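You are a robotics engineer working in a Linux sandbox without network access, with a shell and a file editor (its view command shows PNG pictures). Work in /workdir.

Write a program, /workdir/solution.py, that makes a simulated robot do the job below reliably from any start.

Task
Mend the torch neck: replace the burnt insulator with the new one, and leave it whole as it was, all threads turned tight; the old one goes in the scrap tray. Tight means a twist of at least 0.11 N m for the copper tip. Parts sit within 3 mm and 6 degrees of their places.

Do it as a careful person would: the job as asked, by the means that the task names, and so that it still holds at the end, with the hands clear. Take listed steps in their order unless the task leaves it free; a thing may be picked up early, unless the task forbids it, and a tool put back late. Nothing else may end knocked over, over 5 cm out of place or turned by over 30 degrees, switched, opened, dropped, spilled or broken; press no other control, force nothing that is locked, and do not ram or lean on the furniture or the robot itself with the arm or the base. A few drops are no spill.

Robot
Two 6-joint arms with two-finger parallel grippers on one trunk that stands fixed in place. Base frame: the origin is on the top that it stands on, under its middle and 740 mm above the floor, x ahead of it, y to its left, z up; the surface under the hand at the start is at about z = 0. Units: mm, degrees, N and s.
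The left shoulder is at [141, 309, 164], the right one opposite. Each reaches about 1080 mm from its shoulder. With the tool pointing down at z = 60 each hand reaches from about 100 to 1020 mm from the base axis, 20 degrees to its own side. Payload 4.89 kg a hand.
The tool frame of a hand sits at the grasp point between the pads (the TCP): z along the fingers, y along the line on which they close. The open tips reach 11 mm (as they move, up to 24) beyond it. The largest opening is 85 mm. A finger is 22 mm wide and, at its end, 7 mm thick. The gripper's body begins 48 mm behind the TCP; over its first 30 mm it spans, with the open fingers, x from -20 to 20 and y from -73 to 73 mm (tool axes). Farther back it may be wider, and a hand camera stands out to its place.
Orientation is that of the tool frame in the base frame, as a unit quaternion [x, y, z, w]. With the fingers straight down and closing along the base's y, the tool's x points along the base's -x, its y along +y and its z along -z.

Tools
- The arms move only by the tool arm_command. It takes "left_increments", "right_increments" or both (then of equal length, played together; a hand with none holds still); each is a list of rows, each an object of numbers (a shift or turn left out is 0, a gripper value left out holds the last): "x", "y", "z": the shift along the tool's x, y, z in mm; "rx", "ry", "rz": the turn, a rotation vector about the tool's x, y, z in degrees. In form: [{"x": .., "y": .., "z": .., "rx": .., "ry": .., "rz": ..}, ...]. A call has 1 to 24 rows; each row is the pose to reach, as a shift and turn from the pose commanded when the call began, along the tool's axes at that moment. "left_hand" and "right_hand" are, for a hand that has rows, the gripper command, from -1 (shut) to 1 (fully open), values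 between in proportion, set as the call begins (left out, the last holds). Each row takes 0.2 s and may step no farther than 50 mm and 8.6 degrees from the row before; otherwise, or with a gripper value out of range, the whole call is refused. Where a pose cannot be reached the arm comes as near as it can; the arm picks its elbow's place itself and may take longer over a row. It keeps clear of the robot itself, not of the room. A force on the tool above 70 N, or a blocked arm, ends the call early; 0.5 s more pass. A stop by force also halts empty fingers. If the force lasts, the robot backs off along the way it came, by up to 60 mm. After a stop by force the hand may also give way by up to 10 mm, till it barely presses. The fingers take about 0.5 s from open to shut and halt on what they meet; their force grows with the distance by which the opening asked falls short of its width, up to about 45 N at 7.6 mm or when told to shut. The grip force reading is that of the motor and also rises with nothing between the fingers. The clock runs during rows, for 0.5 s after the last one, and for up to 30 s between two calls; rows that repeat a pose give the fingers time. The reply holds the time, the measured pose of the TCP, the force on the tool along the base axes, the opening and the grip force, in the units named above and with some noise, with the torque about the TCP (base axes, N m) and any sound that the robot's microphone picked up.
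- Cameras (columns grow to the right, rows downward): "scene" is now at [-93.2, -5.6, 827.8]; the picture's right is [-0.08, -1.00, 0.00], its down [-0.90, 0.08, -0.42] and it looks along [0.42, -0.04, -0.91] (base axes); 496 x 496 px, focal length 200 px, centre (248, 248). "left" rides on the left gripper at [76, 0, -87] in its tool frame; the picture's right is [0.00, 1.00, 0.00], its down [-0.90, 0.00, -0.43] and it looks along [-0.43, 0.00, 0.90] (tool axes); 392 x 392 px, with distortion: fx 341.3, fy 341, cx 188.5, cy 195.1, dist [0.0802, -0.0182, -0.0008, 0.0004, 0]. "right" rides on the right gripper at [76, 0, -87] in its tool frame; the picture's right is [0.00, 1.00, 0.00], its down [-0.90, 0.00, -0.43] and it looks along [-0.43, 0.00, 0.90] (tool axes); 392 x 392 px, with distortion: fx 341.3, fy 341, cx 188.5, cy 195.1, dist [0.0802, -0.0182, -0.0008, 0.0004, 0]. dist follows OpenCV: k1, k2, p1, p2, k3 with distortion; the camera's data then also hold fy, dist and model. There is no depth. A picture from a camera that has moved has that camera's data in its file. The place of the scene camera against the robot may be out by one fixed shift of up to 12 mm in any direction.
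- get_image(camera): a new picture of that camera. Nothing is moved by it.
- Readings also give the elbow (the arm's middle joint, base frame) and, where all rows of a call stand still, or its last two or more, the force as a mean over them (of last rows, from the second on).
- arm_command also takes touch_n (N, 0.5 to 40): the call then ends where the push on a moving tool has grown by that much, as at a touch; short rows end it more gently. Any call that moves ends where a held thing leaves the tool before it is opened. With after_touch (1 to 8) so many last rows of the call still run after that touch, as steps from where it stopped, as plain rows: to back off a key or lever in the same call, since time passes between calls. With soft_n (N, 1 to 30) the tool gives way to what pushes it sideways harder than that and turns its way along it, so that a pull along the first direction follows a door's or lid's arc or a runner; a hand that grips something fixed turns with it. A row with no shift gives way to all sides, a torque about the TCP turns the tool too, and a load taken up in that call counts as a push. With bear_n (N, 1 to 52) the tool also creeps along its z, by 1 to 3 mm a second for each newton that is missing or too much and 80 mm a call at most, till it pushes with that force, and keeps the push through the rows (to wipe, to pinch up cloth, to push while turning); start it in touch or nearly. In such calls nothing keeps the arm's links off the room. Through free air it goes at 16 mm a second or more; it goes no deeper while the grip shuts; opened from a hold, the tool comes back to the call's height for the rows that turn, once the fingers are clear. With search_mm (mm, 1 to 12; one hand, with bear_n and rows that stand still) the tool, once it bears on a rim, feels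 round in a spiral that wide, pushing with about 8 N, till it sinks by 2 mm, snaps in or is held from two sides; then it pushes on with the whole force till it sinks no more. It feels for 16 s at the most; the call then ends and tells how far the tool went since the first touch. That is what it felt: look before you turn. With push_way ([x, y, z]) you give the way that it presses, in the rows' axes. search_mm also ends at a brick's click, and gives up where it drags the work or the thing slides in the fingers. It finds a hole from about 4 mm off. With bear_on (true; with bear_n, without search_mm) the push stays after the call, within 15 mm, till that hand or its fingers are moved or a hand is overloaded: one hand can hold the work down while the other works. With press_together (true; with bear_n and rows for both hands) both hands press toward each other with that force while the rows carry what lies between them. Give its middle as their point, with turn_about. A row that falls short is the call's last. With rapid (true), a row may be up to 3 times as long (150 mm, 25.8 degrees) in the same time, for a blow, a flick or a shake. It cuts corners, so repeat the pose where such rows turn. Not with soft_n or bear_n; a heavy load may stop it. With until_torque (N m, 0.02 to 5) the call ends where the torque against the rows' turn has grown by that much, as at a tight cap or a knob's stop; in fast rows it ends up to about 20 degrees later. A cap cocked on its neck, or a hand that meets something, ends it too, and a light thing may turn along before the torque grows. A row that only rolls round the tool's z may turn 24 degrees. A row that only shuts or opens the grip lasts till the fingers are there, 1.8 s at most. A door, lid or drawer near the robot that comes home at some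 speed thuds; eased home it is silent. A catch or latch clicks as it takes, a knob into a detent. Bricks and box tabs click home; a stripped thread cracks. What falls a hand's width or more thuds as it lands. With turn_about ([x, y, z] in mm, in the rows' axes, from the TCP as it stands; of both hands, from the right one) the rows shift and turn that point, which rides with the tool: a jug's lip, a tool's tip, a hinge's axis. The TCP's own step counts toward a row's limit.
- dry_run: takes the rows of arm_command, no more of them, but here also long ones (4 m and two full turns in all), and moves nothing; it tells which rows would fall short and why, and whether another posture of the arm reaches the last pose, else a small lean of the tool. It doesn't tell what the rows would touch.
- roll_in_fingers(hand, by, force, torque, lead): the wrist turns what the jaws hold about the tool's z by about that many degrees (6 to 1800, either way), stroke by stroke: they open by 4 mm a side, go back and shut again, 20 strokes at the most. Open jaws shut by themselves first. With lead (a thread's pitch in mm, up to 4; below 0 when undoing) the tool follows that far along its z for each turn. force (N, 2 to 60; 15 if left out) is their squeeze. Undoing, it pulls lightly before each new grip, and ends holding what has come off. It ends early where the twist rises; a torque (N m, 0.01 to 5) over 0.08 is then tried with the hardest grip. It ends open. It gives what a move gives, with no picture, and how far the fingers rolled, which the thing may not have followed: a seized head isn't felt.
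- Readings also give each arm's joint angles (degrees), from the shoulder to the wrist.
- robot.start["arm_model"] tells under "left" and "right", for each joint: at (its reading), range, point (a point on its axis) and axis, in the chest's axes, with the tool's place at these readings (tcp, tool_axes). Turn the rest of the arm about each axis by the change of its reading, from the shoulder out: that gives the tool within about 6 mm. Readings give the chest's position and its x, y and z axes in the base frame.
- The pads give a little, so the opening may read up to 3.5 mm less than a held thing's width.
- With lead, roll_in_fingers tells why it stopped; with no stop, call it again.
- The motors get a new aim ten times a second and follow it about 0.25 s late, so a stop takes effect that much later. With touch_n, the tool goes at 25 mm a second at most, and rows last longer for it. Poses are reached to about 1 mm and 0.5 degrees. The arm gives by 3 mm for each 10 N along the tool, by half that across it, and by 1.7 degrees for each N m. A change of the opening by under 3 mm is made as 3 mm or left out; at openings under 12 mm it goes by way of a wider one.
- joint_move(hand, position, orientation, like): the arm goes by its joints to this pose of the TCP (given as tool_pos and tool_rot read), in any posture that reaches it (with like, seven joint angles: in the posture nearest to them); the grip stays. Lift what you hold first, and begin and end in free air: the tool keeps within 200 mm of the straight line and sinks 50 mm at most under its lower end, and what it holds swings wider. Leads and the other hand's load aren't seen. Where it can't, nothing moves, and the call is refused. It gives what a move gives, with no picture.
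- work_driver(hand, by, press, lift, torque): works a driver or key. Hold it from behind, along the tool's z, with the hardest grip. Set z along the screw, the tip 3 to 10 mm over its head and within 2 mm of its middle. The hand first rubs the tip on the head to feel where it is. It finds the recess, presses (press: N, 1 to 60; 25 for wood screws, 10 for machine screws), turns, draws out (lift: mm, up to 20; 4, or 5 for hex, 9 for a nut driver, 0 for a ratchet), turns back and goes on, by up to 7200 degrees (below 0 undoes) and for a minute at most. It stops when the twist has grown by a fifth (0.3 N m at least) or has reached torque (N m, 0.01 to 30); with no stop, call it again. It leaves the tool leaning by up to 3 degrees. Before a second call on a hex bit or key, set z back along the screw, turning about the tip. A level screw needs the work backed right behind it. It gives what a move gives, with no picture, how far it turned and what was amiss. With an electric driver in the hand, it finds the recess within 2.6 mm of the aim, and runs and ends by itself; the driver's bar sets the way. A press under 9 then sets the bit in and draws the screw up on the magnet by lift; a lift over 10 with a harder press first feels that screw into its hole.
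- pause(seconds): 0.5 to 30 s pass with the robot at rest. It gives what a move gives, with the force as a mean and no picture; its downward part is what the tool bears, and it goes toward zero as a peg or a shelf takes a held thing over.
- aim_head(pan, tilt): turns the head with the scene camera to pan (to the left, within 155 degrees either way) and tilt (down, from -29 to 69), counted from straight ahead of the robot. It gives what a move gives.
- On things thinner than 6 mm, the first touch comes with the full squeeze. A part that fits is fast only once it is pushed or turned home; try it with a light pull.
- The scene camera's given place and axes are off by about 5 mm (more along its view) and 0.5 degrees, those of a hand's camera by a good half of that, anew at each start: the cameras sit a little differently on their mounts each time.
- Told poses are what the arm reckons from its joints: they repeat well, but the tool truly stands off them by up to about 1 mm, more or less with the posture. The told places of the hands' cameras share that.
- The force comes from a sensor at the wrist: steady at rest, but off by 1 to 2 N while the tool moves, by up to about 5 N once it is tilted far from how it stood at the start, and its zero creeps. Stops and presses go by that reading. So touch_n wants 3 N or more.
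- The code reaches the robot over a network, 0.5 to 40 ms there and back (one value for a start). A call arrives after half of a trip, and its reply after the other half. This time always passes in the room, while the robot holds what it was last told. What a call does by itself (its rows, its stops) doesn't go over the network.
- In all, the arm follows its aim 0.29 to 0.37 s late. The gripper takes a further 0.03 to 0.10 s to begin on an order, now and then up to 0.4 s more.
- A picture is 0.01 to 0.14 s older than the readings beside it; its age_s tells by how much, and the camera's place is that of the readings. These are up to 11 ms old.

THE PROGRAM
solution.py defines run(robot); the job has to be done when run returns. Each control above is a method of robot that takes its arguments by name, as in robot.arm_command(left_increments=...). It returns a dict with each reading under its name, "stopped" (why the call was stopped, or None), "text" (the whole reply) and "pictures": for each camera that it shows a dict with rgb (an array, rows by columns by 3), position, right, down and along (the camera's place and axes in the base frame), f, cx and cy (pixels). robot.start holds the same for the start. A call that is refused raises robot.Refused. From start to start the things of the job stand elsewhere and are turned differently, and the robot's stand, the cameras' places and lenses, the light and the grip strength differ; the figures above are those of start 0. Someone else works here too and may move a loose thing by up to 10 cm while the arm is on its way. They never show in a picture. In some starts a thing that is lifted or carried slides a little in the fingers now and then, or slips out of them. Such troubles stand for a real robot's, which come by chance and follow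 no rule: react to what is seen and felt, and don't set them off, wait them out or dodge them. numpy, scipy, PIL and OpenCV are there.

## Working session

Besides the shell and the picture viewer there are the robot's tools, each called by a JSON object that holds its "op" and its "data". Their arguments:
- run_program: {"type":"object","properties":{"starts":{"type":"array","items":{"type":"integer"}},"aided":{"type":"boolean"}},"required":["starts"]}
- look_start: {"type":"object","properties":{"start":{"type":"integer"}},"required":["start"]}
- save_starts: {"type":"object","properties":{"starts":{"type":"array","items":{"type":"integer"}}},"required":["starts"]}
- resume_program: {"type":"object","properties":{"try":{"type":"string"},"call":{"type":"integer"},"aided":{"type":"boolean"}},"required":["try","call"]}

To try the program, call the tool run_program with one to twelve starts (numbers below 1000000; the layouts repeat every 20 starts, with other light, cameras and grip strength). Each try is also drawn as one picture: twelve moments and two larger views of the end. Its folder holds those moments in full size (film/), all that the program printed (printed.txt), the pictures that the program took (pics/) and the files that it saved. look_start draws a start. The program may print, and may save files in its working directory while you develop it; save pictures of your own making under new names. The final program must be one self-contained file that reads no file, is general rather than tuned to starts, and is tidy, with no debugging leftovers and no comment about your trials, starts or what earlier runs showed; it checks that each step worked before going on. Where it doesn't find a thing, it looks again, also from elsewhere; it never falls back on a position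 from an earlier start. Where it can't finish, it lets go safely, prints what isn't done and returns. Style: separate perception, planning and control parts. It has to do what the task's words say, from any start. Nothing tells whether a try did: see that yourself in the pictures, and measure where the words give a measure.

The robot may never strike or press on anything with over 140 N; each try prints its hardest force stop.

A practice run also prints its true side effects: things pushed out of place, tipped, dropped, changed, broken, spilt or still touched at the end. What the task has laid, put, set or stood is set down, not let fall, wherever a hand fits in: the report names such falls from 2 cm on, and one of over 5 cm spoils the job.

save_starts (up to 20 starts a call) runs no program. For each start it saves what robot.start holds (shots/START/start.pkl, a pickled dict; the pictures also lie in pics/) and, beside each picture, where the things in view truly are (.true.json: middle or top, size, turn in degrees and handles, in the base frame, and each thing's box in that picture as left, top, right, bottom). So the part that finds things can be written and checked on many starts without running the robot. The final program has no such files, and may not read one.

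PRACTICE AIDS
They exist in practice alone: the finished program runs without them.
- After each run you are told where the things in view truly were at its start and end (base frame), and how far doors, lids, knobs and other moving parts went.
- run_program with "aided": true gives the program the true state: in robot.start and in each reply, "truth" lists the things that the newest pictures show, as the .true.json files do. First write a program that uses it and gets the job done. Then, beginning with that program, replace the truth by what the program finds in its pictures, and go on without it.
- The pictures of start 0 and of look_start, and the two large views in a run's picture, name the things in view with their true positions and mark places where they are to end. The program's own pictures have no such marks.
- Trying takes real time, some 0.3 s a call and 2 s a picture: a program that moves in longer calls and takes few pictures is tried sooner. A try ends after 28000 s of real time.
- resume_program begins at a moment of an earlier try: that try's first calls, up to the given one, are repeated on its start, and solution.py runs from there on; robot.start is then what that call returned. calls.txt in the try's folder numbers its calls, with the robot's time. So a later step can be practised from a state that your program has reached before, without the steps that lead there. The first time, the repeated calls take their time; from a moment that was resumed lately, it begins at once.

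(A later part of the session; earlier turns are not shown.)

```bash
cd /workdir; grep -H -E "MOVED|search|stuck|LOST|left at|SHORT" runs/015_*/printed.txt runs/014_*/printed.txt | cut -c1-230; echo; grep -H -E "look (hover|lifted)" runs/015_*/printed.txt | sed 's/runs\/015_//; s/\/printed.txt//' | cut -c1-130 | awk '{print}' | head -150
```

```text
runs/015_start1/printed.txt:search 107.5 [300.1 233.4  37.9] F [-1.   0.7 -0.1] Tz 0.0 gap 14.7 j6 -11.5 stopped in row 2 (right hand): it sank and bears again, or i
runs/015_start1/printed.txt:   look stuck new insulator rel [  0.3  -0.4 -18.3] tilt 0 yaw -64.0 gap 22.1 t 156.5
runs/015_start1/printed.txt:search 163.2 [204.9  44.3 100.8] F [-0.6  0.5  0.4] Tz -0.02 gap 22.1 j6 56.2 stopped in row 2 (right hand): it sank and bears again, or i
runs/015_start1/printed.txt:   look stuck gas diffuser rel [ -1.6   0.5 -17.4] tilt 0 yaw -90.0 gap 18.9 t 176.7
runs/015_start1/printed.txt:search 180.9 [206.4  44.9 115.9] F [-0.9 -0.2  0.6] Tz -0.01 gap 18.9 j6 56.5 stopped in row 2 (right hand): it sank and bears again, or i
runs/015_start10/printed.txt:   left at [284.7 160.4 152.1] target [285. 160.  55.] from [305.4  45.1 205. ]
runs/015_start10/printed.txt:LOST copper nozzle 29.9 [284.7 160.4 152.1] F [0.2 0.  0.1] Tz 0.03 gap 0.0 j6 56.6 stopped in row 5 (right hand): the held thing left the tool;
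runs/015_start11/printed.txt:   left at [251.1 285.4  60. ] target [250. 285.  60.] from [155.1  94.4 165. ]
runs/015_start11/printed.txt:LOST copper tip 106.0 [251.1 285.4  60. ] F [-0.2  0.2  0.1] Tz 0.02 gap 0.0 j6 -6.0 stopped in row 10 (right hand): the held thing left the tool
runs/015_start12/printed.txt:   look stuck gas diffuser rel [ -0.1  -0.9 -16.4] tilt 0 yaw -90.0 gap 18.9 t 168.9
runs/015_start12/printed.txt:search 176.2 [254.5  46.  115.7] F [-0.1 -0.4  1.6] Tz 0.01 gap 18.9 j6 52.6 stopped in row 2 (right hand): it sank and bears again, or i
runs/015_start2/printed.txt:   look stuck new insulator rel [  0.    0.2 -17.5] tilt 0 yaw 94.0 gap 22.0 t 153.3
runs/015_start2/printed.txt:search 160.5 [254.4  95.6  99.7] F [ 0.5 -0.2  0.8] Tz -0.01 gap 22.0 j6 55.7 stopped in row 2 (right hand): it sank and bears again, or i
runs/015_start2/printed.txt:MOVED copper tip [350.  285.3] [349. 285.]
runs/015_start3/printed.txt:   look stuck new insulator rel [  0.3   0.2 -18.7] tilt 0 yaw -5.0 gap 22.0 t 155.3
runs/015_start3/printed.txt:search 163.2 [305.8  95.1 100.7] F [-1.3 -0.6  0.9] Tz 0.01 gap 22.0 j6 50.5 stopped in row 2 (right hand): it sank and bears again, or i
runs/015_start3/printed.txt:   look stuck gas diffuser rel [ -0.1   0.4 -16.7] tilt 0 yaw -90.0 gap 18.8 t 176.9
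runs/015_start3/printed.txt:search 184.2 [304.7  94.5 115.4] F [0.1 0.  0.9] Tz 0.01 gap 18.8 j6 51.6 stopped in row 2 (right hand): it sank and bears again, or i
runs/015_start3/printed.txt:MOVED copper nozzle [195. 115.] [196. 116.]
runs/015_start4/printed.txt:   look stuck new insulator rel [  0.4   0.3 -18.3] tilt 0 yaw 23.0 gap 21.6 t 155.9
runs/015_start4/printed.txt:search 163.6 [304.8  44.3 100.2] F [0.6 1.1 0.5] Tz -0.01 gap 21.6 j6 47.4 stopped in row 2 (right hand): it sank and bears again, or i
runs/015_start4/printed.txt:   look stuck gas diffuser rel [ -0.3   0.1 -16.4] tilt 0 yaw -78.0 gap 18.3 t 176.7
runs/015_start4/printed.txt:search 183.5 [306.3  44.8 115.3] F [-1.4  0.2  0.3] Tz 0.0 gap 18.3 j6 47.2 stopped in row 2 (right hand): it sank and bears again, or i
runs/015_start4/printed.txt:MOVED copper tip [400.4 235.5] [399. 236.]
runs/015_start5/printed.txt:MOVED late new insulator [230.  75.] [232.0, 86.0, 8.0]
runs/015_start5/printed.txt:   look stuck new insulator rel [  0.1   0.6 -18.6] tilt 0 yaw -45.0 gap 21.3 t 164.2
runs/015_start5/printed.txt:search 169.2 [304.4 144.7 100.3] F [-0.1  0.3  1.2] Tz 0.0 gap 21.3 j6 54.0 stopped in row 2 (right hand): it sank and bears again, or i
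runs/015_start5/printed.txt:   look stuck gas diffuser rel [ -1.4   0.3 -17.3] tilt 0 yaw -90.0 gap 18.8 t 184.9
runs/015_start5/printed.txt:search 193.1 [306.5 144.  116.4] F [-0.3  0.9  1.1] Tz 0.0 gap 18.8 j6 53.7 stopped in row 2 (right hand): it sank and bears again, or i
runs/015_start5/printed.txt:MOVED copper nozzle [285. 260.] [284. 261.]
runs/015_start7/printed.txt:search 107.7 [348.6 283.3  38. ] F [0.5 1.9 0.7] Tz 0.0 gap 14.8 j6 57.1 stopped in row 2 (right hand): it sank and bears again, or i
runs/015_start7/printed.txt:MOVED copper tip [348.6 283.3] [350. 284.]
runs/015_start7/printed.txt:MOVED copper nozzle [235. 210.] [234. 211.]
runs/015_start8/printed.txt:   left at [304.9  95.2 145.3] target [305.  95. 142.] from [195.5 115.  150. ]
runs/015_start8/printed.txt:LOST gas diffuser 164.7 [304.9  95.2 145.3] F [-0.4  0.2  0. ] Tz -0.02 gap 0.0 j6 50.9 stopped in row 4 (right hand): the held thing left the tool;
runs/015_start9/printed.txt:   look stuck new insulator rel [ -0.7   0.  -17.9] tilt 0 yaw -57.0 gap 22.0 t 149.9
runs/015_start9/printed.txt:search 157.0 [256.   94.5 100. ] F [-0.1 -0.3  0.7] Tz -0.01 gap 22.0 j6 55.1 stopped in row 2 (right hand): it sank and bears again, or i
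runs/015_start9/printed.txt:MOVED late gas diffuser [150. 215.] [199.0, 288.0, 9.0]
runs/014_start6/printed.txt:LOST gas diffuser 128.1 [195.3 115.2  95. ] F [-0.4  0.   0.7] Tz 0.02 gap 0.0 j6 61.4 

start0:   look lifted copper nozzle rel [ 0.1 -0.4 -9.4] tilt 0 yaw -90.0 gap 28.1 t 23.3
start0:   look hover copper nozzle rel [-0.8 -0.1 -9.6] tilt 0 yaw -90.0 gap 28.1 t 27.0
start0:   look lifted copper tip rel [  0.1  -0.7 -12.9] tilt 0 yaw 64.0 gap 14.8 t 93.7
start0:   look hover copper tip rel [  0.1  -0.2 -13.4] tilt 0 yaw 64.0 gap 14.8 t 96.4
start0:   look lifted gas diffuser rel [  0.   -0.1 -17.4] tilt 0 yaw -90.0 gap 18.8 t 109.4
start0:   look hover gas diffuser rel [  0.1  -0.3 -17.9] tilt 0 yaw -90.0 gap 18.8 t 114.1
start0:   look lifted burnt insulator rel [  0.2  -0.2 -18.1] tilt 0 yaw -90.0 gap 22.1 t 125.9
start0:   look hover burnt insulator rel [  0.3  -0.1 -18.1] tilt 0 yaw -90.0 gap 22.1 t 130.6
start0:   look lifted new insulator rel [  0.4  -0.1 -17.7] tilt 0 yaw -107.0 gap 21.1 t 143.5
start0:   look hover new insulator rel [  0.2  -0.6 -18. ] tilt 0 yaw -106.0 gap 21.1 t 147.6
start0:   look lifted gas diffuser rel [  0.6   0.3 -17.2] tilt 0 yaw -90.0 gap 18.8 t 160.7
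start0:   look hover gas diffuser rel [  0.1  -0.2 -18.1] tilt 0 yaw -90.0 gap 18.8 t 162.9
start0:   look lifted copper tip rel [  0.2   0.3 -11.6] tilt 0 yaw 64.0 gap 14.8 t 177.8
start0:   look hover copper tip rel [  0.6   0.3 -11.3] tilt 0 yaw 64.0 gap 14.8 t 182.1
start0:   look lifted copper nozzle rel [-0.2 -0.1 -9.8] tilt 0 yaw -90.0 gap 28.1 t 256.7
start0:   look hover copper nozzle rel [ -0.4   0.3 -10.3] tilt 0 yaw -90.0 gap 28.1 t 260.8
start1:   look lifted copper nozzle rel [-0.2  0.3 -9.3] tilt 0 yaw -90.0 gap 28.0 t 27.8
start1:   look hover copper nozzle rel [ 0.1  0.1 -9. ] tilt 0 yaw -90.0 gap 28.0 t 30.2
start1:   look lifted copper tip rel [  0.3  -0.1 -12.4] tilt 0 yaw 73.0 gap 14.7 t 97.5
start1:   look hover copper tip rel [  0.    0.  -13.1] tilt 0 yaw 74.0 gap 14.7 t 100.2
start1:   look lifted gas diffuser rel [ -0.6   0.2 -17.3] tilt 0 yaw -90.0 gap 18.9 t 119.8
start1:   look hover gas diffuser rel [ -0.5  -0.5 -17.4] tilt 0 yaw -90.0 gap 18.9 t 124.3
start1:   look lifted burnt insulator rel [ -0.3   0.2 -17.7] tilt 0 yaw -91.0 gap 22.1 t 134.5
start1:   look hover burnt insulator rel [  0.    0.2 -17.6] tilt 0 yaw -91.0 gap 22.1 t 138.2
start1:   look lifted new insulator rel [  0.1   0.2 -18.4] tilt 0 yaw -64.0 gap 22.1 t 150.6
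start1:   look hover new insulator rel [  0.8   0.5 -18.6] tilt 0 yaw -64.0 gap 22.1 t 154.6
start1:   look lifted gas diffuser rel [ -1.4   0.  -16.3] tilt 0 yaw -90.0 gap 18.9 t 173.3
start1:   look hover gas diffuser rel [ -2.1   0.  -16.7] tilt 0 yaw -90.0 gap 18.9 t 175.3
start1:   look lifted copper tip rel [  0.7   1.8 -13. ] tilt 0 yaw 78.0 gap 14.7 t 193.4
start1:   look hover copper tip rel [  1.    2.2 -12.4] tilt 0 yaw 78.0 gap 14.7 t 195.6
start1:   look lifted copper nozzle rel [-0.1  0.3 -9.6] tilt 0 yaw -90.0 gap 28.0 t 269.9
start1:   look hover copper nozzle rel [-0.4  0.  -9.6] tilt 0 yaw -90.0 gap 28.0 t 273.9
start10:   look lifted copper nozzle rel [-0.5 -0.1 -8.2] tilt 0 yaw -90.0 gap 28.0 t 28.2
start10:   look hover copper nozzle rel [  -4.7    0.6 -137.1] tilt 92 yaw 10.0 gap 0.0 t 29.9
start11:   look lifted copper nozzle rel [-0.5 -0.1 -8.5] tilt 0 yaw -90.0 gap 28.1 t 28.5
start11:   look hover copper nozzle rel [-0.2  0.  -8.4] tilt 0 yaw -90.0 gap 28.1 t 33.3
start11:   look lifted copper tip rel [  0.9   0.6 -13.5] tilt 1 yaw 62.0 gap 14.8 t 103.3
start11:   look hover copper tip rel [ -8.1 -25.4 -40. ] tilt 90 yaw -18.0 gap 0.0 t 106.0
start12:   look lifted copper nozzle rel [ 0.2 -0.1 -9.7] tilt 0 yaw -90.0 gap 27.9 t 27.9
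start12:   look hover copper nozzle rel [ 0.  -0.2 -9.2] tilt 0 yaw -90.0 gap 27.9 t 30.3
start12:   look lifted copper tip rel [ -0.1  -0.3 -13.1] tilt 0 yaw 9.0 gap 14.8 t 98.0
start12:   look hover copper tip rel [ -0.1  -0.9 -12.7] tilt 0 yaw 8.0 gap 14.8 t 100.7
start12:   look lifted gas diffuser rel [ -0.5  -0.2 -16.5] tilt 0 yaw -90.0 gap 18.9 t 113.2
start12:   look hover gas diffuser rel [ -0.1  -0.2 -17.2] tilt 0 yaw -90.0 gap 18.9 t 116.8
start12:   look lifted burnt insulator rel [ -0.4  -0.7 -17.2] tilt 0 yaw -89.0 gap 22.0 t 128.1
start12:   look hover burnt insulator rel [ -0.7  -0.5 -17.4] tilt 0 yaw -89.0 gap 22.0 t 132.5
start12:   look lifted new insulator rel [ -0.2  -0.6 -19.3] tilt 0 yaw 146.0 gap 22.0 t 146.2
start12:   look hover new insulator rel [  0.3   0.1 -19.1] tilt 0 yaw 146.0 gap 22.0 t 150.2
start12:   look lifted gas diffuser rel [  0.2  -0.3 -16.7] tilt 0 yaw -90.0 gap 18.9 t 163.2
start12:   look hover gas diffuser rel [ -0.1  -0.2 -16.2] tilt 0 yaw -90.0 gap 18.9 t 167.4
start12:   look lifted copper tip rel [ -0.6  -0.2 -13.8] tilt 1 yaw 8.0 gap 14.8 t 188.4
start12:   look hover copper tip rel [ -0.8  -0.8 -14.4] tilt 1 yaw 8.0 gap 14.8 t 190.7
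start12:   look lifted copper nozzle rel [ 0.4  0.1 -9.5] tilt 0 yaw -90.0 gap 27.9 t 266.2
start12:   look hover copper nozzle rel [ 0.  -0.4 -9.2] tilt 0 yaw -90.0 gap 27.9 t 270.2
start2:   look lifted copper nozzle rel [ 0.2 -0.2 -9.2] tilt 0 yaw -90.0 gap 28.0 t 25.2
start2:   look hover copper nozzle rel [ 0.8 -0.2 -9.7] tilt 0 yaw -90.0 gap 28.0 t 29.8
start2:   look lifted copper tip rel [ -0.1   0.2 -14.2] tilt 0 yaw 11.0 gap 14.7 t 97.9
start2:   look hover copper tip rel [ -0.8  -0.8 -13.9] tilt 1 yaw 10.0 gap 14.7 t 101.6
start2:   look lifted gas diffuser rel [  0.5   0.1 -16.4] tilt 1 yaw -90.0 gap 18.9 t 114.9
start2:   look hover gas diffuser rel [  1.2  -0.1 -15.5] tilt 1 yaw -90.0 gap 18.9 t 119.4
start2:   look lifted burnt insulator rel [ -0.4  -0.4 -17.5] tilt 0 yaw -89.0 gap 22.0 t 130.6
start2:   look hover burnt insulator rel [ -0.7  -0.4 -17.6] tilt 0 yaw -89.0 gap 22.0 t 135.1
start2:   look lifted new insulator rel [  0.6   0.2 -18. ] tilt 0 yaw 94.0 gap 22.0 t 147.9
start2:   look hover new insulator rel [  0.3  -0.5 -17.7] tilt 0 yaw 94.0 gap 22.0 t 151.9
start2:   look lifted gas diffuser rel [  0.5  -0.1 -16.9] tilt 0 yaw -79.0 gap 18.5 t 170.5
start2:   look hover gas diffuser rel [  0.    0.1 -16.2] tilt 0 yaw -78.0 gap 18.5 t 172.5
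start2:   look lifted copper tip rel [  0.4   0.  -13.6] tilt 1 yaw 10.0 gap 14.7 t 187.4
start2:   look hover copper tip rel [  0.6  -0.4 -13.8] tilt 1 yaw 10.0 gap 14.7 t 191.8
start2:   look lifted copper nozzle rel [-1.2  0.2 -9.5] tilt 0 yaw -90.0 gap 28.0 t 267.0
start2:   look hover copper nozzle rel [-1.4 -0.1 -9.3] tilt 0 yaw -90.0 gap 28.0 t 270.9
start3:   look lifted copper nozzle rel [ 0.3  0.  -9. ] tilt 0 yaw -90.0 gap 28.1 t 26.5
start3:   look hover copper nozzle rel [ 0.5  0.2 -9.5] tilt 0 yaw -90.0 gap 28.1 t 31.1
start3:   look lifted copper tip rel [ -0.3   0.2 -12.5] tilt 0 yaw 8.0 gap 14.8 t 100.6
start3:   look hover copper tip rel [  0.3   0.5 -13.1] tilt 0 yaw 8.0 gap 14.8 t 105.4
start3:   look lifted gas diffuser rel [  0.    0.4 -16.9] tilt 0 yaw -90.0 gap 18.8 t 119.0
start3:   look hover gas diffuser rel [ -0.6   0.  -17.1] tilt 0 yaw -90.0 gap 18.8 t 123.6
start3:   look lifted burnt insulator rel [  0.1   0.3 -17.9] tilt 0 yaw -91.0 gap 22.0 t 133.5
start3:   look hover burnt insulator rel [ -0.2  -0.2 -18.4] tilt 0 yaw -91.0 gap 22.0 t 136.8
start3:   look lifted new insulator rel [ -0.8   0.3 -18.4] tilt 0 yaw -5.0 gap 22.0 t 149.8
start3:   look hover new insulator rel [  0.   -0.1 -18.6] tilt 0 yaw -5.0 gap 22.0 t 153.8
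start3:   look lifted gas diffuser rel [  0.    0.  -15.9] tilt 0 yaw -90.0 gap 18.8 t 171.3
start3:   look hover gas diffuser rel [  0.6   0.  -16.2] tilt 0 yaw -89.0 gap 18.8 t 175.5
start3:   look lifted copper tip rel [ -0.5  -0.2 -12.6] tilt 0 yaw 8.0 gap 14.8 t 196.7
start3:   look hover copper tip rel [ -0.2   0.  -12.3] tilt 0 yaw 8.0 gap 14.8 t 199.0
start3:   look lifted copper nozzle rel [-1.1  0.5 -9.4] tilt 0 yaw -90.0 gap 28.1 t 275.0
start3:   look hover copper nozzle rel [-0.8  0.3 -9.1] tilt 0 yaw -90.0 gap 28.1 t 279.0
start4:   look lifted copper nozzle rel [ 0.4  0.6 -9.4] tilt 0 yaw -90.0 gap 27.9 t 29.6
start4:   look hover copper nozzle rel [ 0.6  0.  -9.9] tilt 0 yaw -90.0 gap 27.9 t 34.2
start4:   look lifted copper tip rel [ -1.1   0.2 -13.5] tilt 0 yaw 12.0 gap 14.7 t 103.3
start4:   look hover copper tip rel [ -1.3   0.  -15.6] tilt 0 yaw 11.0 gap 14.7 t 108.0
start4:   look lifted gas diffuser rel [  0.4   0.4 -16.2] tilt 0 yaw -90.0 gap 18.9 t 120.3
start4:   look hover gas diffuser rel [ -0.5   0.2 -16.3] tilt 0 yaw -90.0 gap 18.9 t 124.7
start4:   look lifted burnt insulator rel [  0.6   0.  -17.7] tilt 1 yaw -90.0 gap 21.9 t 134.8
start4:   look hover burnt insulator rel [  0.8   0.5 -17.8] tilt 0 yaw -90.0 gap 21.9 t 139.4
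start4:   look lifted new insulator rel [  0.8  -0.1 -17.8] tilt 0 yaw 23.0 gap 21.6 t 149.8
start4:   look hover new insulator rel [ -0.1   0.2 -17.8] tilt 0 yaw 23.0 gap 21.6 t 154.6
start4:   look lifted gas diffuser rel [ -1.1   0.  -16.1] tilt 0 yaw -78.0 gap 18.3 t 173.5
start4:   look hover gas diffuser rel [ -1.    0.2 -16.7] tilt 0 yaw -78.0 gap 18.3 t 175.3
start4:   look lifted copper tip rel [  0.8   0.7 -16.1] tilt 0 yaw 11.0 gap 14.7 t 196.3
start4:   look hover copper tip rel [  1.3   0.5 -16.4] tilt 0 yaw 11.0 gap 14.7 t 200.7
start4:   look lifted copper nozzle rel [ 0.4  0.1 -9.3] tilt 0 yaw -90.0 gap 27.9 t 275.9
start4:   look hover copper nozzle rel [ 1.  -0.2 -9.4] tilt 0 yaw -90.0 gap 27.9 t 278.9
start5:   look lifted copper nozzle rel [-0.1  0.9 -9.1] tilt 0 yaw -90.0 gap 28.0 t 27.3
start5:   look hover copper nozzle rel [-0.5  1.  -9.7] tilt 0 yaw -90.0 gap 28.0 t 32.0
start5:   look lifted copper tip rel [  1.    0.5 -13.2] tilt 0 yaw 8.0 gap 14.8 t 103.1
start5:   look hover copper tip rel [  0.5   1.  -13. ] tilt 0 yaw 8.0 gap 14.8 t 108.0
start5:   look lifted gas diffuser rel [  0.    1.  -17.3] tilt 1 yaw -90.0 gap 18.8 t 122.1
start5:   look hover gas diffuser rel [ -0.5   0.4 -17.6] tilt 1 yaw -90.0 gap 18.8 t 126.6
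start5:   look lifted burnt insulator rel [  0.3   1.2 -18.4] tilt 0 yaw -90.0 gap 22.1 t 136.4
start5:   look hover burnt insulator rel [  0.2   0.5 -18.5] tilt 0 yaw -90.0 gap 22.1 t 141.2
start5:   look lifted new insulator rel [  0.3   1.3 -18.1] tilt 0 yaw -45.0 gap 21.3 t 158.8
start5:   look hover new insulator rel [  1.    0.5 -18.2] tilt 0 yaw -45.0 gap 21.3 t 162.9
start5:   look lifted gas diffuser rel [ -1.4   0.7 -17.7] tilt 0 yaw -90.0 gap 18.8 t 179.4
start5:   look hover gas diffuser rel [ -0.6   0.3 -17.3] tilt 0 yaw -90.0 gap 18.8 t 183.5
start5:   look lifted copper tip rel [  1.5   0.7 -12.9] tilt 0 yaw 8.0 gap 14.8 t 205.4
start5:   look hover copper tip rel [  2.2   1.  -12.2] tilt 0 yaw 8.0 gap 14.8 t 207.7
start5:   look lifted copper nozzle rel [ 0.5  0.5 -8.7] tilt 0 yaw -90.0 gap 28.0 t 284.0
start5:   look hover copper nozzle rel [ 0.1  1.  -9.2] tilt 0 yaw -90.0 gap 28.0 t 288.1
start7:   look lifted copper nozzle rel [-0.2  0.2 -8.9] tilt 0 yaw -90.0 gap 27.9 t 24.1
start7:   look hover copper nozzle rel [-0.2  0.3 -9.3] tilt 0 yaw -90.0 gap 27.9 t 28.5
start7:   look lifted copper tip rel [  0.4   0.3 -13.3] tilt 0 yaw 0.0 gap 14.8 t 95.8
start7:   look hover copper tip rel [  0.6   0.1 -12.4] tilt 0 yaw 0.0 gap 14.8 t 100.4
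start7:   look lifted gas diffuser rel [  0.5   0.1 -17.7] tilt 0 yaw -90.0 gap 18.8 t 118.9
start7:   look hover gas diffuser rel [  0.1   0.7 -17.2] tilt 0 yaw -90.0 gap 18.8 t 123.1
start7:   look lifted burnt insulator rel [ -0.6  -0.1 -17.3] tilt 0 yaw -90.0 gap 22.0 t 133.9
start7:   look hover burnt insulator rel [  0.1  -0.1 -18. ] tilt 0 yaw -90.0 gap 22.0 t 138.5
start7:   look lifted new insulator rel [ -0.2   0.9 -17.5] tilt 0 yaw -65.0 gap 22.0 t 150.9
start7:   look hover new insulator rel [ -0.3   0.5 -17.7] tilt 0 yaw -65.0 gap 22.0 t 155.1
start7:   look lifted gas diffuser rel [  0.1   0.3 -16.8] tilt 1 yaw -90.0 gap 18.8 t 167.2
start7:   look hover gas diffuser rel [  0.4   0.4 -16.5] tilt 1 yaw -90.0 gap 18.8 t 171.1
start7:   look lifted copper tip rel [ -0.6   0.1 -13.3] tilt 0 yaw 0.0 gap 14.8 t 185.6
start7:   look hover copper tip rel [ -0.9   0.1 -12.6] tilt 0 yaw 0.0 gap 14.8 t 187.8
start7:   look lifted copper nozzle rel [  0.1   0.  -10. ] tilt 0 yaw -90.0 gap 27.9 t 263.7
start7:   look hover copper nozzle rel [ 0.1  0.7 -9.9] tilt 0 yaw -90.0 gap 27.9 t 267.5
start8:   look lifted copper nozzle rel [ 0.  -0.1 -8.5] tilt 0 yaw -90.0 gap 28.0 t 24.8
start8:   look hover copper nozzle rel [-0.4 -0.6 -9.3] tilt 0 yaw -90.0 gap 28.0 t 29.4
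start8:   look lifted copper tip rel [  0.    0.  -13.1] tilt 0 yaw 9.0 gap 14.7 t 96.3
start8:   look hover copper tip rel [ -1.   -0.8 -13.6] tilt 0 yaw 9.0 gap 14.7 t 99.0
start8:   look lifted gas diffuser rel [ -0.1  -0.4 -17.1] tilt 0 yaw -90.0 gap 18.9 t 112.7
start8:   look hover gas diffuser rel [  0.2   0.1 -16.5] tilt 0 yaw -90.0 gap 18.9 t 117.2
start8:   look lifted burnt insulator rel [  0.   -0.1 -17.9] tilt 0 yaw -90.0 gap 22.0 t 128.4
start8:   look hover burnt insulator rel [  0.4  -0.3 -16.5] tilt 0 yaw -62.0 gap 22.0 t 133.3
start8:   look lifted new insulator rel [ -0.8   0.2 -17.5] tilt 0 yaw -47.0 gap 21.3 t 146.7
start8:   look hover new insulator rel [ -0.8  -0.6 -17.9] tilt 0 yaw -47.0 gap 21.3 t 150.6
start8:   look lifted gas diffuser rel [ -0.3   0.2 -16.6] tilt 0 yaw -90.0 gap 18.9 t 163.4
start8:   look hover gas diffuser rel [ -66.9   20.8 -135.3] tilt 90 yaw -130.0 gap 0.0 t 164.7
start9:   look lifted copper nozzle rel [-0.1  0.4 -9. ] tilt 0 yaw -90.0 gap 28.0 t 25.7
start9:   look hover copper nozzle rel [ 0.   0.  -9.2] tilt 0 yaw -90.0 gap 28.0 t 28.1
start9:   look lifted copper tip rel [ -0.1   0.  -15.3] tilt 0 yaw 12.0 gap 14.8 t 95.2
start9:   look hover copper tip rel [ -0.3   0.  -15.1] tilt 0 yaw 12.0 gap 14.8 t 99.8
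```

```bash
cd /workdir; ls runs/015_start0 runs/015_start0/pics | head -80; cat runs/015_start0/printed.txt | tail -20 | cut -c1-300
```

```text
runs/015_start0:
calls.txt
film
film.png
log.pkl
pics
printed.txt
solution.py

runs/015_start0/pics:
000_left.json
000_left.png
000_right.json
000_right.png
000_scene.json
000_scene.png
002_scene.json
002_scene.png
004_right.json
004_right.png
007_right.json
007_right.png
009_right.json
009_right.png
011_right.json
011_right.png
014_right.json
014_right.png
016_right.json
016_right.png
019_right.json
019_right.png
023_right.json
023_right.png
026_right.json
026_right.png
031_right.json
031_right.png
061_right.json
061_right.png
065_right.json
065_right.png
068_right.json
068_right.png
071_right.json
071_right.png
077_right.json
077_right.png
080_right.json
080_right.png
083_right.json
083_right.png
085_right.json
085_right.png
089_right.json
089_right.png
095_right.json
095_right.png
100_right.json
100_right.png
102_right.json
102_right.png
104_right.json
104_right.png
109_right.json
109_right.png
116_right.json
116_right.png
120_right.json
120_right.png
122_right.json
122_right.png
124_right.json
124_right.png
129_right.json
129_right.png
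132_right.json
132_right.png
136_right.json
136_right.png
screw 221.9 [155.2 145.8 134.2] F [ 0.2 -0.7 -0.7] Tz 0.0 gap 14.8 j6 149.9 
   look screw copper tip rel [ -0.2  -0.8 -12.2] tilt 0 yaw 7.0 gap 14.8 t 221.9
screw 229.6 [155.  145.1 133.6] F [ 0.6 -1.5 -0.5] Tz 0.03 gap 14.8 j6 149.7 
   look screw copper tip rel [  0.   -0.1 -12.6] tilt 0 yaw 67.0 gap 14.8 t 229.6
screw 237.3 [155.  145.7 133.8] F [ 0.9  0.3 -0.2] Tz 0.2 gap 14.8 j6 149.7 
   look screw copper tip rel [  0.   -0.7 -12.8] tilt 0 yaw 2.0 gap 14.8 t 237.3
screw 244.9 [155.1 145.5 133.7] F [-2.6 -1.   0.2] Tz 0.23 gap 14.8 j6 149.8 
   look screw copper tip rel [ -0.1  -0.5 -12.7] tilt 0 yaw 0.0 gap 14.8 t 244.9
   look approach copper nozzle rel [ -1.2  -1.1 -70.1] tilt 0 yaw -90.0 gap 48.4 t 250.0
      exact [-0.1 -1.  -1.1] [-0.4  0.4 -1.2] aim [-0.5 -0.6  0. ]
   look pregrip copper nozzle rel [ -1.4   0.4 -10.2] tilt 0 yaw -90.0 gap 48.4 t 253.6
grip 255.2 [264.5 235.4  45.2] F [ 0.5 -0.3  0.3] Tz 0.01 gap 28.1 j6 61.2 
   look grip copper nozzle rel [ -0.5  -0.4 -10.2] tilt 0 yaw -90.0 gap 28.1 t 255.2
   look lifted copper nozzle rel [-0.2 -0.1 -9.8] tilt 0 yaw -90.0 gap 28.1 t 256.7
      exact [ 0.3 -0.6 -0.2] [-0.4  0.3 -0.3] aim [-0.2 -0.2  0. ]
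   look hover copper nozzle rel [ -0.4   0.3 -10.3] tilt 0 yaw -90.0 gap 28.1 t 260.8
      !! 265.2 ['heard: snap']
pushed 265.2 [155.3 145.3 119. ] F [ 0.7 -0.3  0.7] Tz 0.03 gap 28.1 j6 66.7 stopped in row 18 (right hand): the force on the tool change
   look end copper nozzle rel [  0.8   0.1 -91.3] tilt 0 yaw -90.0 gap 49.9 t 267.2
real 268.83870673179626
```

```bash
cd /workdir; cat > data.py <<'E'
import pickle,glob,numpy as np,cv2,os
def logs(pat='runs/01[45]_start*/log.pkl'):
    out={}
    for f in sorted(glob.glob(pat)):
        out[f.split('/')[1]]=pickle.load(open(f,'rb'))
    return out
def sheet(ims,out,cols=4,scale=1.0,labels=None):
    L=[]
    for i,im in enumerate(ims):
        im=np.ascontiguousarray(im)
        if im.ndim==2: im=np.dstack([im]*3)
        if im.dtype!=np.uint8: im=np.clip(im,0,255).astype(np.uint8)
        im=cv2.resize(im,None,fx=scale,fy=scale,interpolation=cv2.INTER_CUBIC if scale>=1 else cv2.INTER_AREA)[:,:,::-1].copy()
        if labels: cv2.putText(im,str(labels[i]),(3,14),0,0.45,(0,255,0),1)
        L.append(im)
    h=max(i.shape[0] for i in L); w=max(i.shape[1] for i in L)
    L=[cv2.copyMakeBorder(i,0,h-i.shape[0],0,w-i.shape[1],cv2.BORDER_CONSTANT) for i in L]
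    while len(L)%cols: L.append(L[0]*0)
    cv2.imwrite(out,np.vstack([np.hstack(L[i:i+cols]) for i in range(0,len(L),cols)]))
E
python3 -c "
from data import *
L=logs()
l=L['015_start2']
print([(i,e['tag']) for i,e in enumerate(l)])
sheet([e['pic']['rgb'] for e in l[1:17]],'my/a.png',4,1,[e['tag'] for e in l[1:17]])
sheet([l[0]['pic']['rgb'] for l in list(L.values())[2:8]],'my/b.png',3,1.1,list(L)[2:8])
"
```

```text
[(0, 'scene'), (1, 'over'), (2, 'cal90'), (3, 'cal90'), (4, 'cal180'), (5, 'cal-90'), (6, 'cal0'), (7, 'grip'), (8, 'lifted'), (9, 'hover'), (10, 'stack'), (11, 'grip'), (12, 'lifted'), (13, 'hover'), (14, 'racked'), (15, 'approach'), (16, 'pregrip'), (17, 'grip'), (18, 'lifted'), (19, 'hover'), (20, 'approach'), (21, 'pregrip'), (22, 'grip'), (23, 'lifted'), (24, 'hover'), (25, 'approach'), (26, 'pregrip'), (27, 'grip'), (28, 'lifted'), (29, 'hover'), (30, 'stuck'), (31, 'on'), (32, 'approach'), (33, 'pregrip'), (34, 'grip'), (35, 'lifted'), (36, 'hover'), (37, 'on'), (38, 'approach'), (39, 'pregrip'), (40, 'grip'), (41, 'lifted'), (42, 'hover'), (43, 'in'), (44, 'screw'), (45, 'screw'), (46, 'screw'), (47, 'screw'), (48, 'screw'), (49, 'screw'), (50, 'screw'), (51, 'screw'), (52, 'approach'), (53, 'pregrip'), (54, 'grip'), (55, 'lifted'), (56, 'hover'), (57, 'end')]
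```

View /workdir/my/a.png

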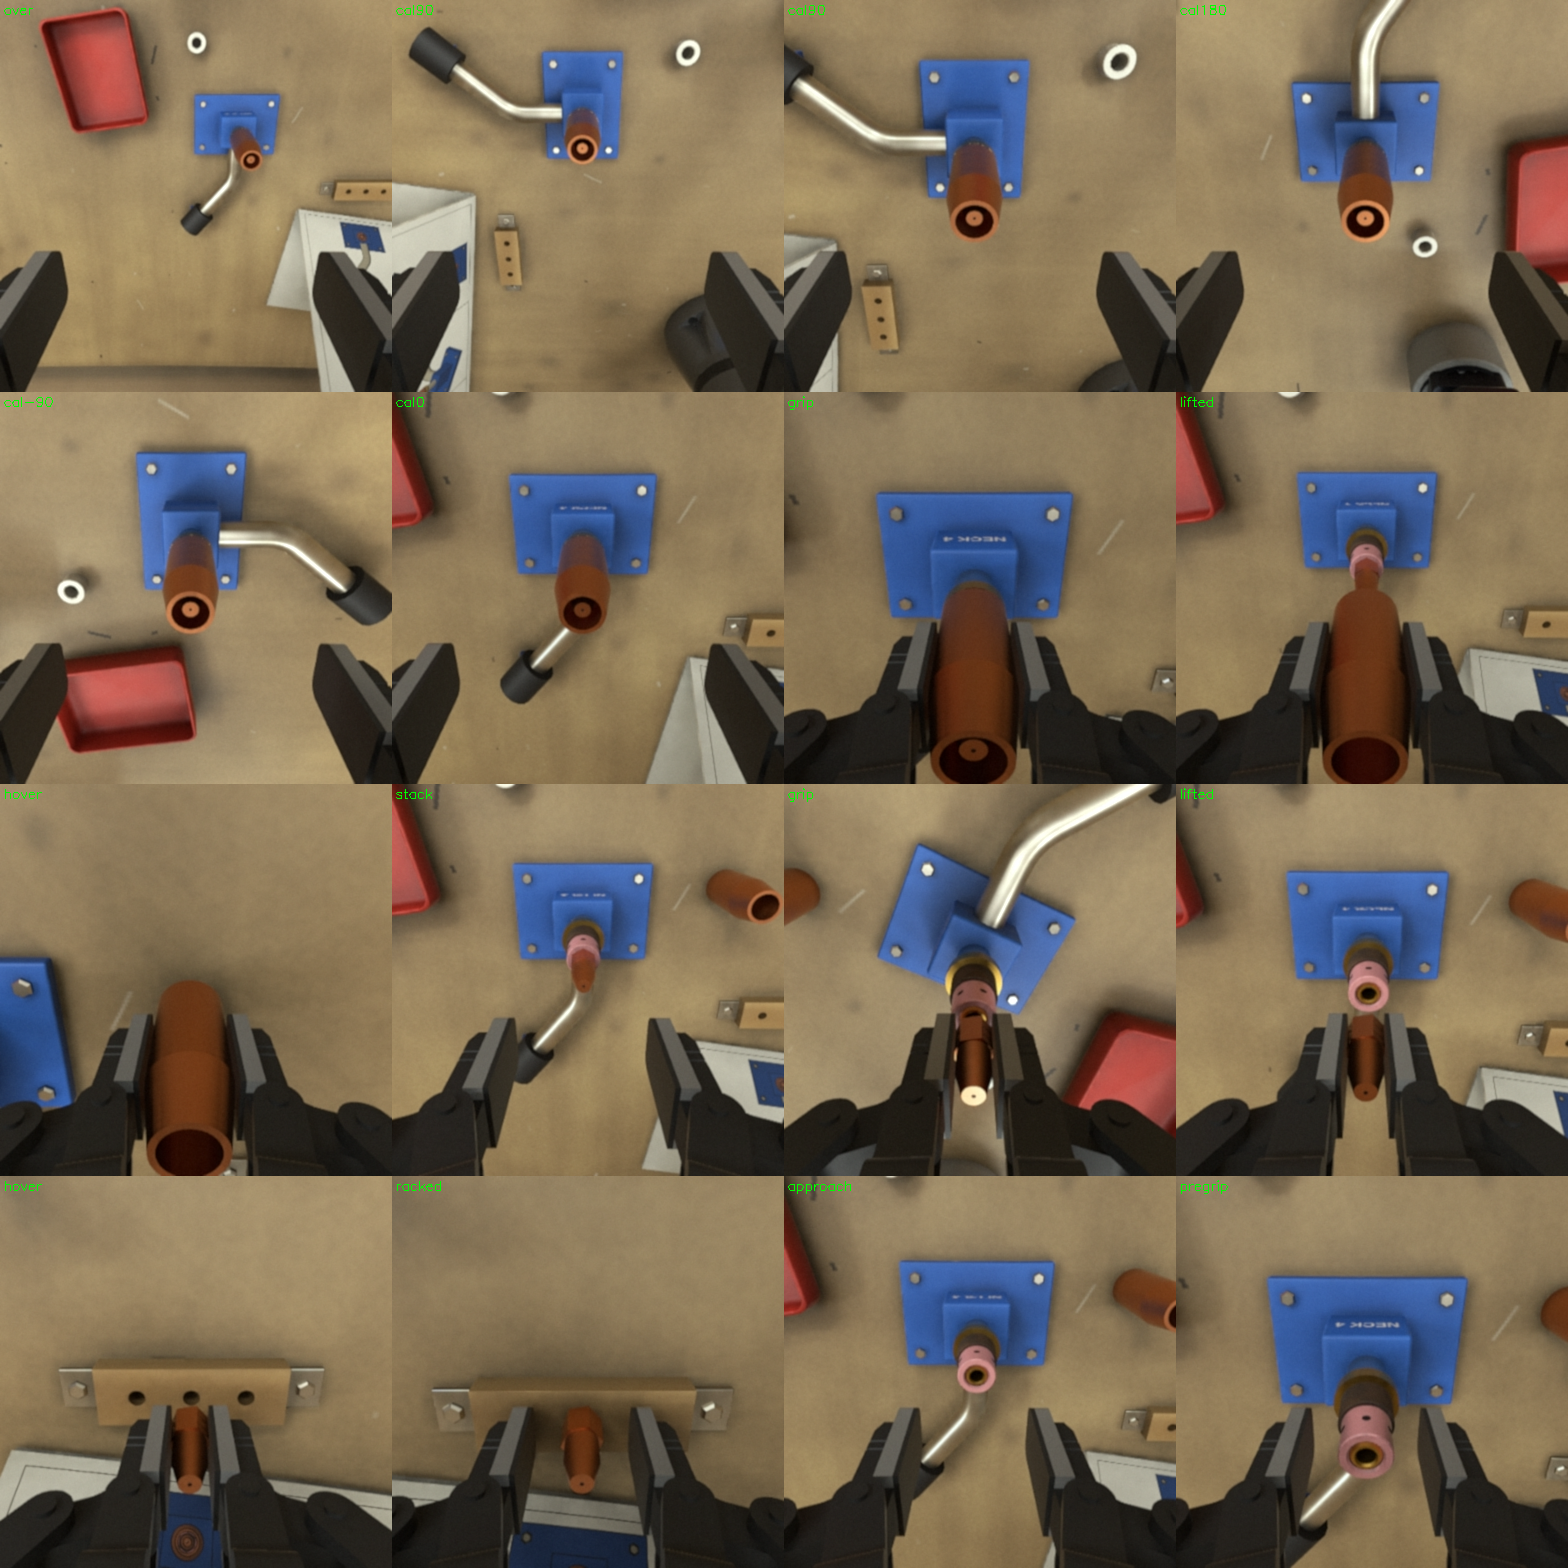

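View /workdir/my/b.png

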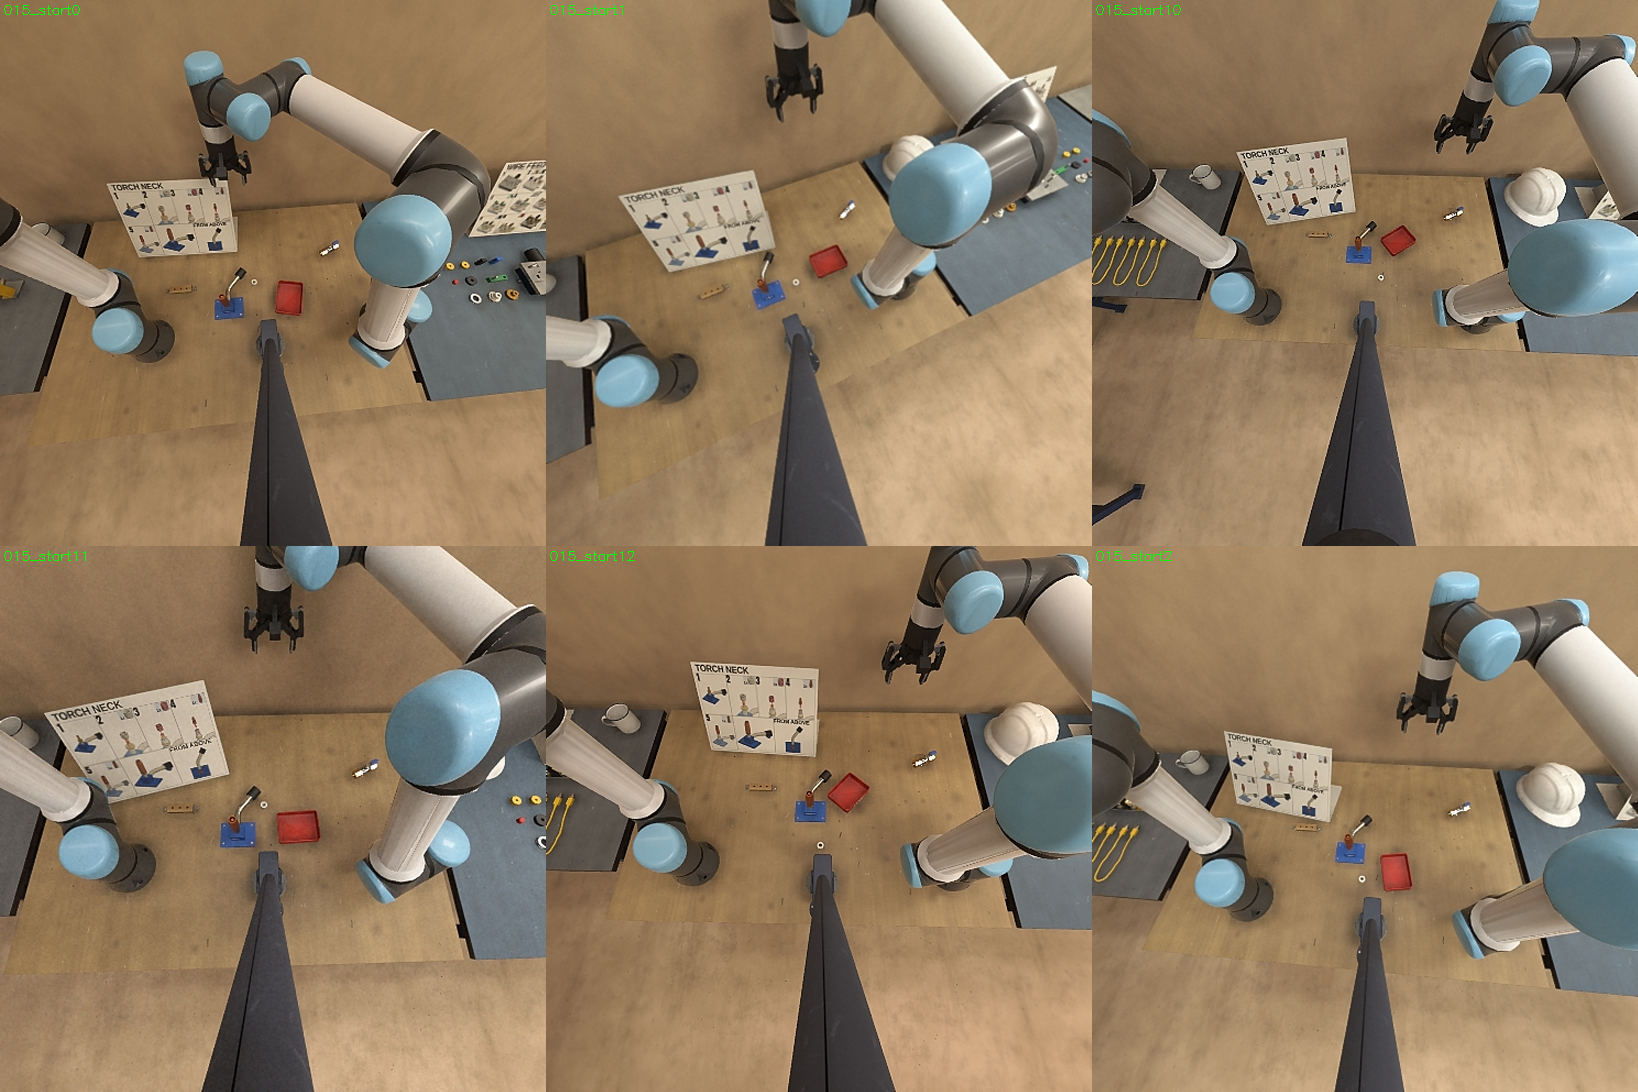

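```bash
cd /workdir; cat > geo.py <<'E'
import numpy as np,cv2
def proj(pic,P):
    P=np.asarray(P,float); d=P-np.array(pic['position'])
    x=d@np.array(pic['right']); y=d@np.array(pic['down']); z=d@np.array(pic['along'])
    x=x/z;y=y/z;k=np.array(pic.get('dist',np.zeros(5)));r=x*x+y*y
    g=1+k[0]*r+k[1]*r*r+k[4]*r**3
    return np.stack([pic['f']*(x*g+2*k[2]*x*y+k[3]*(r+2*x*x))+pic['cx'],pic.get('fy',pic['f'])*(y*g+k[2]*(r+2*y*y)+2*k[3]*x*y)+pic['cy']],-1)
def crop(pic,P,h=50):
    u,v=proj(pic,P)
    return cv2.getRectSubPix(pic['rgb'],(2*h,2*h),(float(u),float(v)))
E
python3 -c "
from data import *; from geo import *
L=logs()
ims=[];lab=[]
for k,n in (('014_start6','gas diffuser'),('015_start8','gas diffuser'),('015_start10','copper nozzle'),('015_start11','copper tip')):
    e=L[k][-1]; print(k,e['tag'],e['pos'],e['truth'].get(n)); 
    ims.append(e['pic']['rgb']); lab.append(k)
for k,n in (('014_start6','gas diffuser'),('015_start8','gas diffuser'),('015_start10','copper nozzle'),('015_start11','copper tip')):
    e=L[k][-1]
    ims.append(cv2.resize(crop(e['pic'],e['truth'][n]['centre'],49),None,fx=4,fy=4,interpolation=cv2.INTER_CUBIC)); lab.append(k)
l=L['015_start2']
for i,n in ((25,'new insulator'),(26,'new insulator'),(27,'new insulator'),(29,'new insulator'),(32,'gas diffuser'),(33,'gas diffuser'),(36,'gas diffuser'),(38,'copper tip')):
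    e=l[i]; ims.append(cv2.resize(crop(e['pic'],e['truth'][n]['centre'],49),None,fx=4,fy=4,interpolation=cv2.INTER_CUBIC)); lab.append(e['tag'])
sheet(ims,'my/a.png',4,1,lab)
print({k:v for k,v in e['pic'].items() if k!='rgb'})
"; grep -A12 -i "side effects\|truly" runs/015_start8/*.txt | head -30
```

```text
014_start6 lost [195.2 114.8 229.6] {'name': 'gas diffuser', 'centre': [201.0, 99.0, 10.0], 'size': [19.0, 19.0, 18.0], 'yaw': -61.0, 'tilt': 90, 'foot_top_z': [-2.0, 21.0]}
015_start8 lost [304.6  94.9 230.3] {'name': 'gas diffuser', 'centre': [238.0, 116.0, 10.0], 'size': [19.0, 19.0, 18.0], 'yaw': -130.0, 'tilt': 90, 'foot_top_z': [-3.0, 22.0]}
015_start10 lost [284.8 160.6 230. ] {'name': 'copper nozzle', 'centre': [277.0, 162.0, 14.0], 'size': [28.0, 28.0, 70.0], 'yaw': 6.0, 'tilt': 90, 'foot_top_z': [-6.0, 34.0]}
015_start11 lost [250.8 285.6 229.7] {'name': 'copper tip', 'centre': [243.0, 260.0, 20.0], 'size': [15.0, 15.0, 40.0], 'yaw': -18.0, 'tilt': 90, 'foot_top_z': [10.0, 29.0]}
{'position': array([272.1, 285.9, 185. ]), 'right': array([-0.0056,  1.    , -0.0042]), 'down': array([0.9   , 0.0069, 0.4359]), 'along': array([ 0.4359, -0.0013, -0.9   ]), 'f': 341.3, 'cx': 188.5, 'cy': 195.1, 'fy': 341.0, 'dist': array([ 0.0802, -0.0182, -0.0008,  0.0004,  0.    ]), 'model': 'radial', 'age_s': 0.033}
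```

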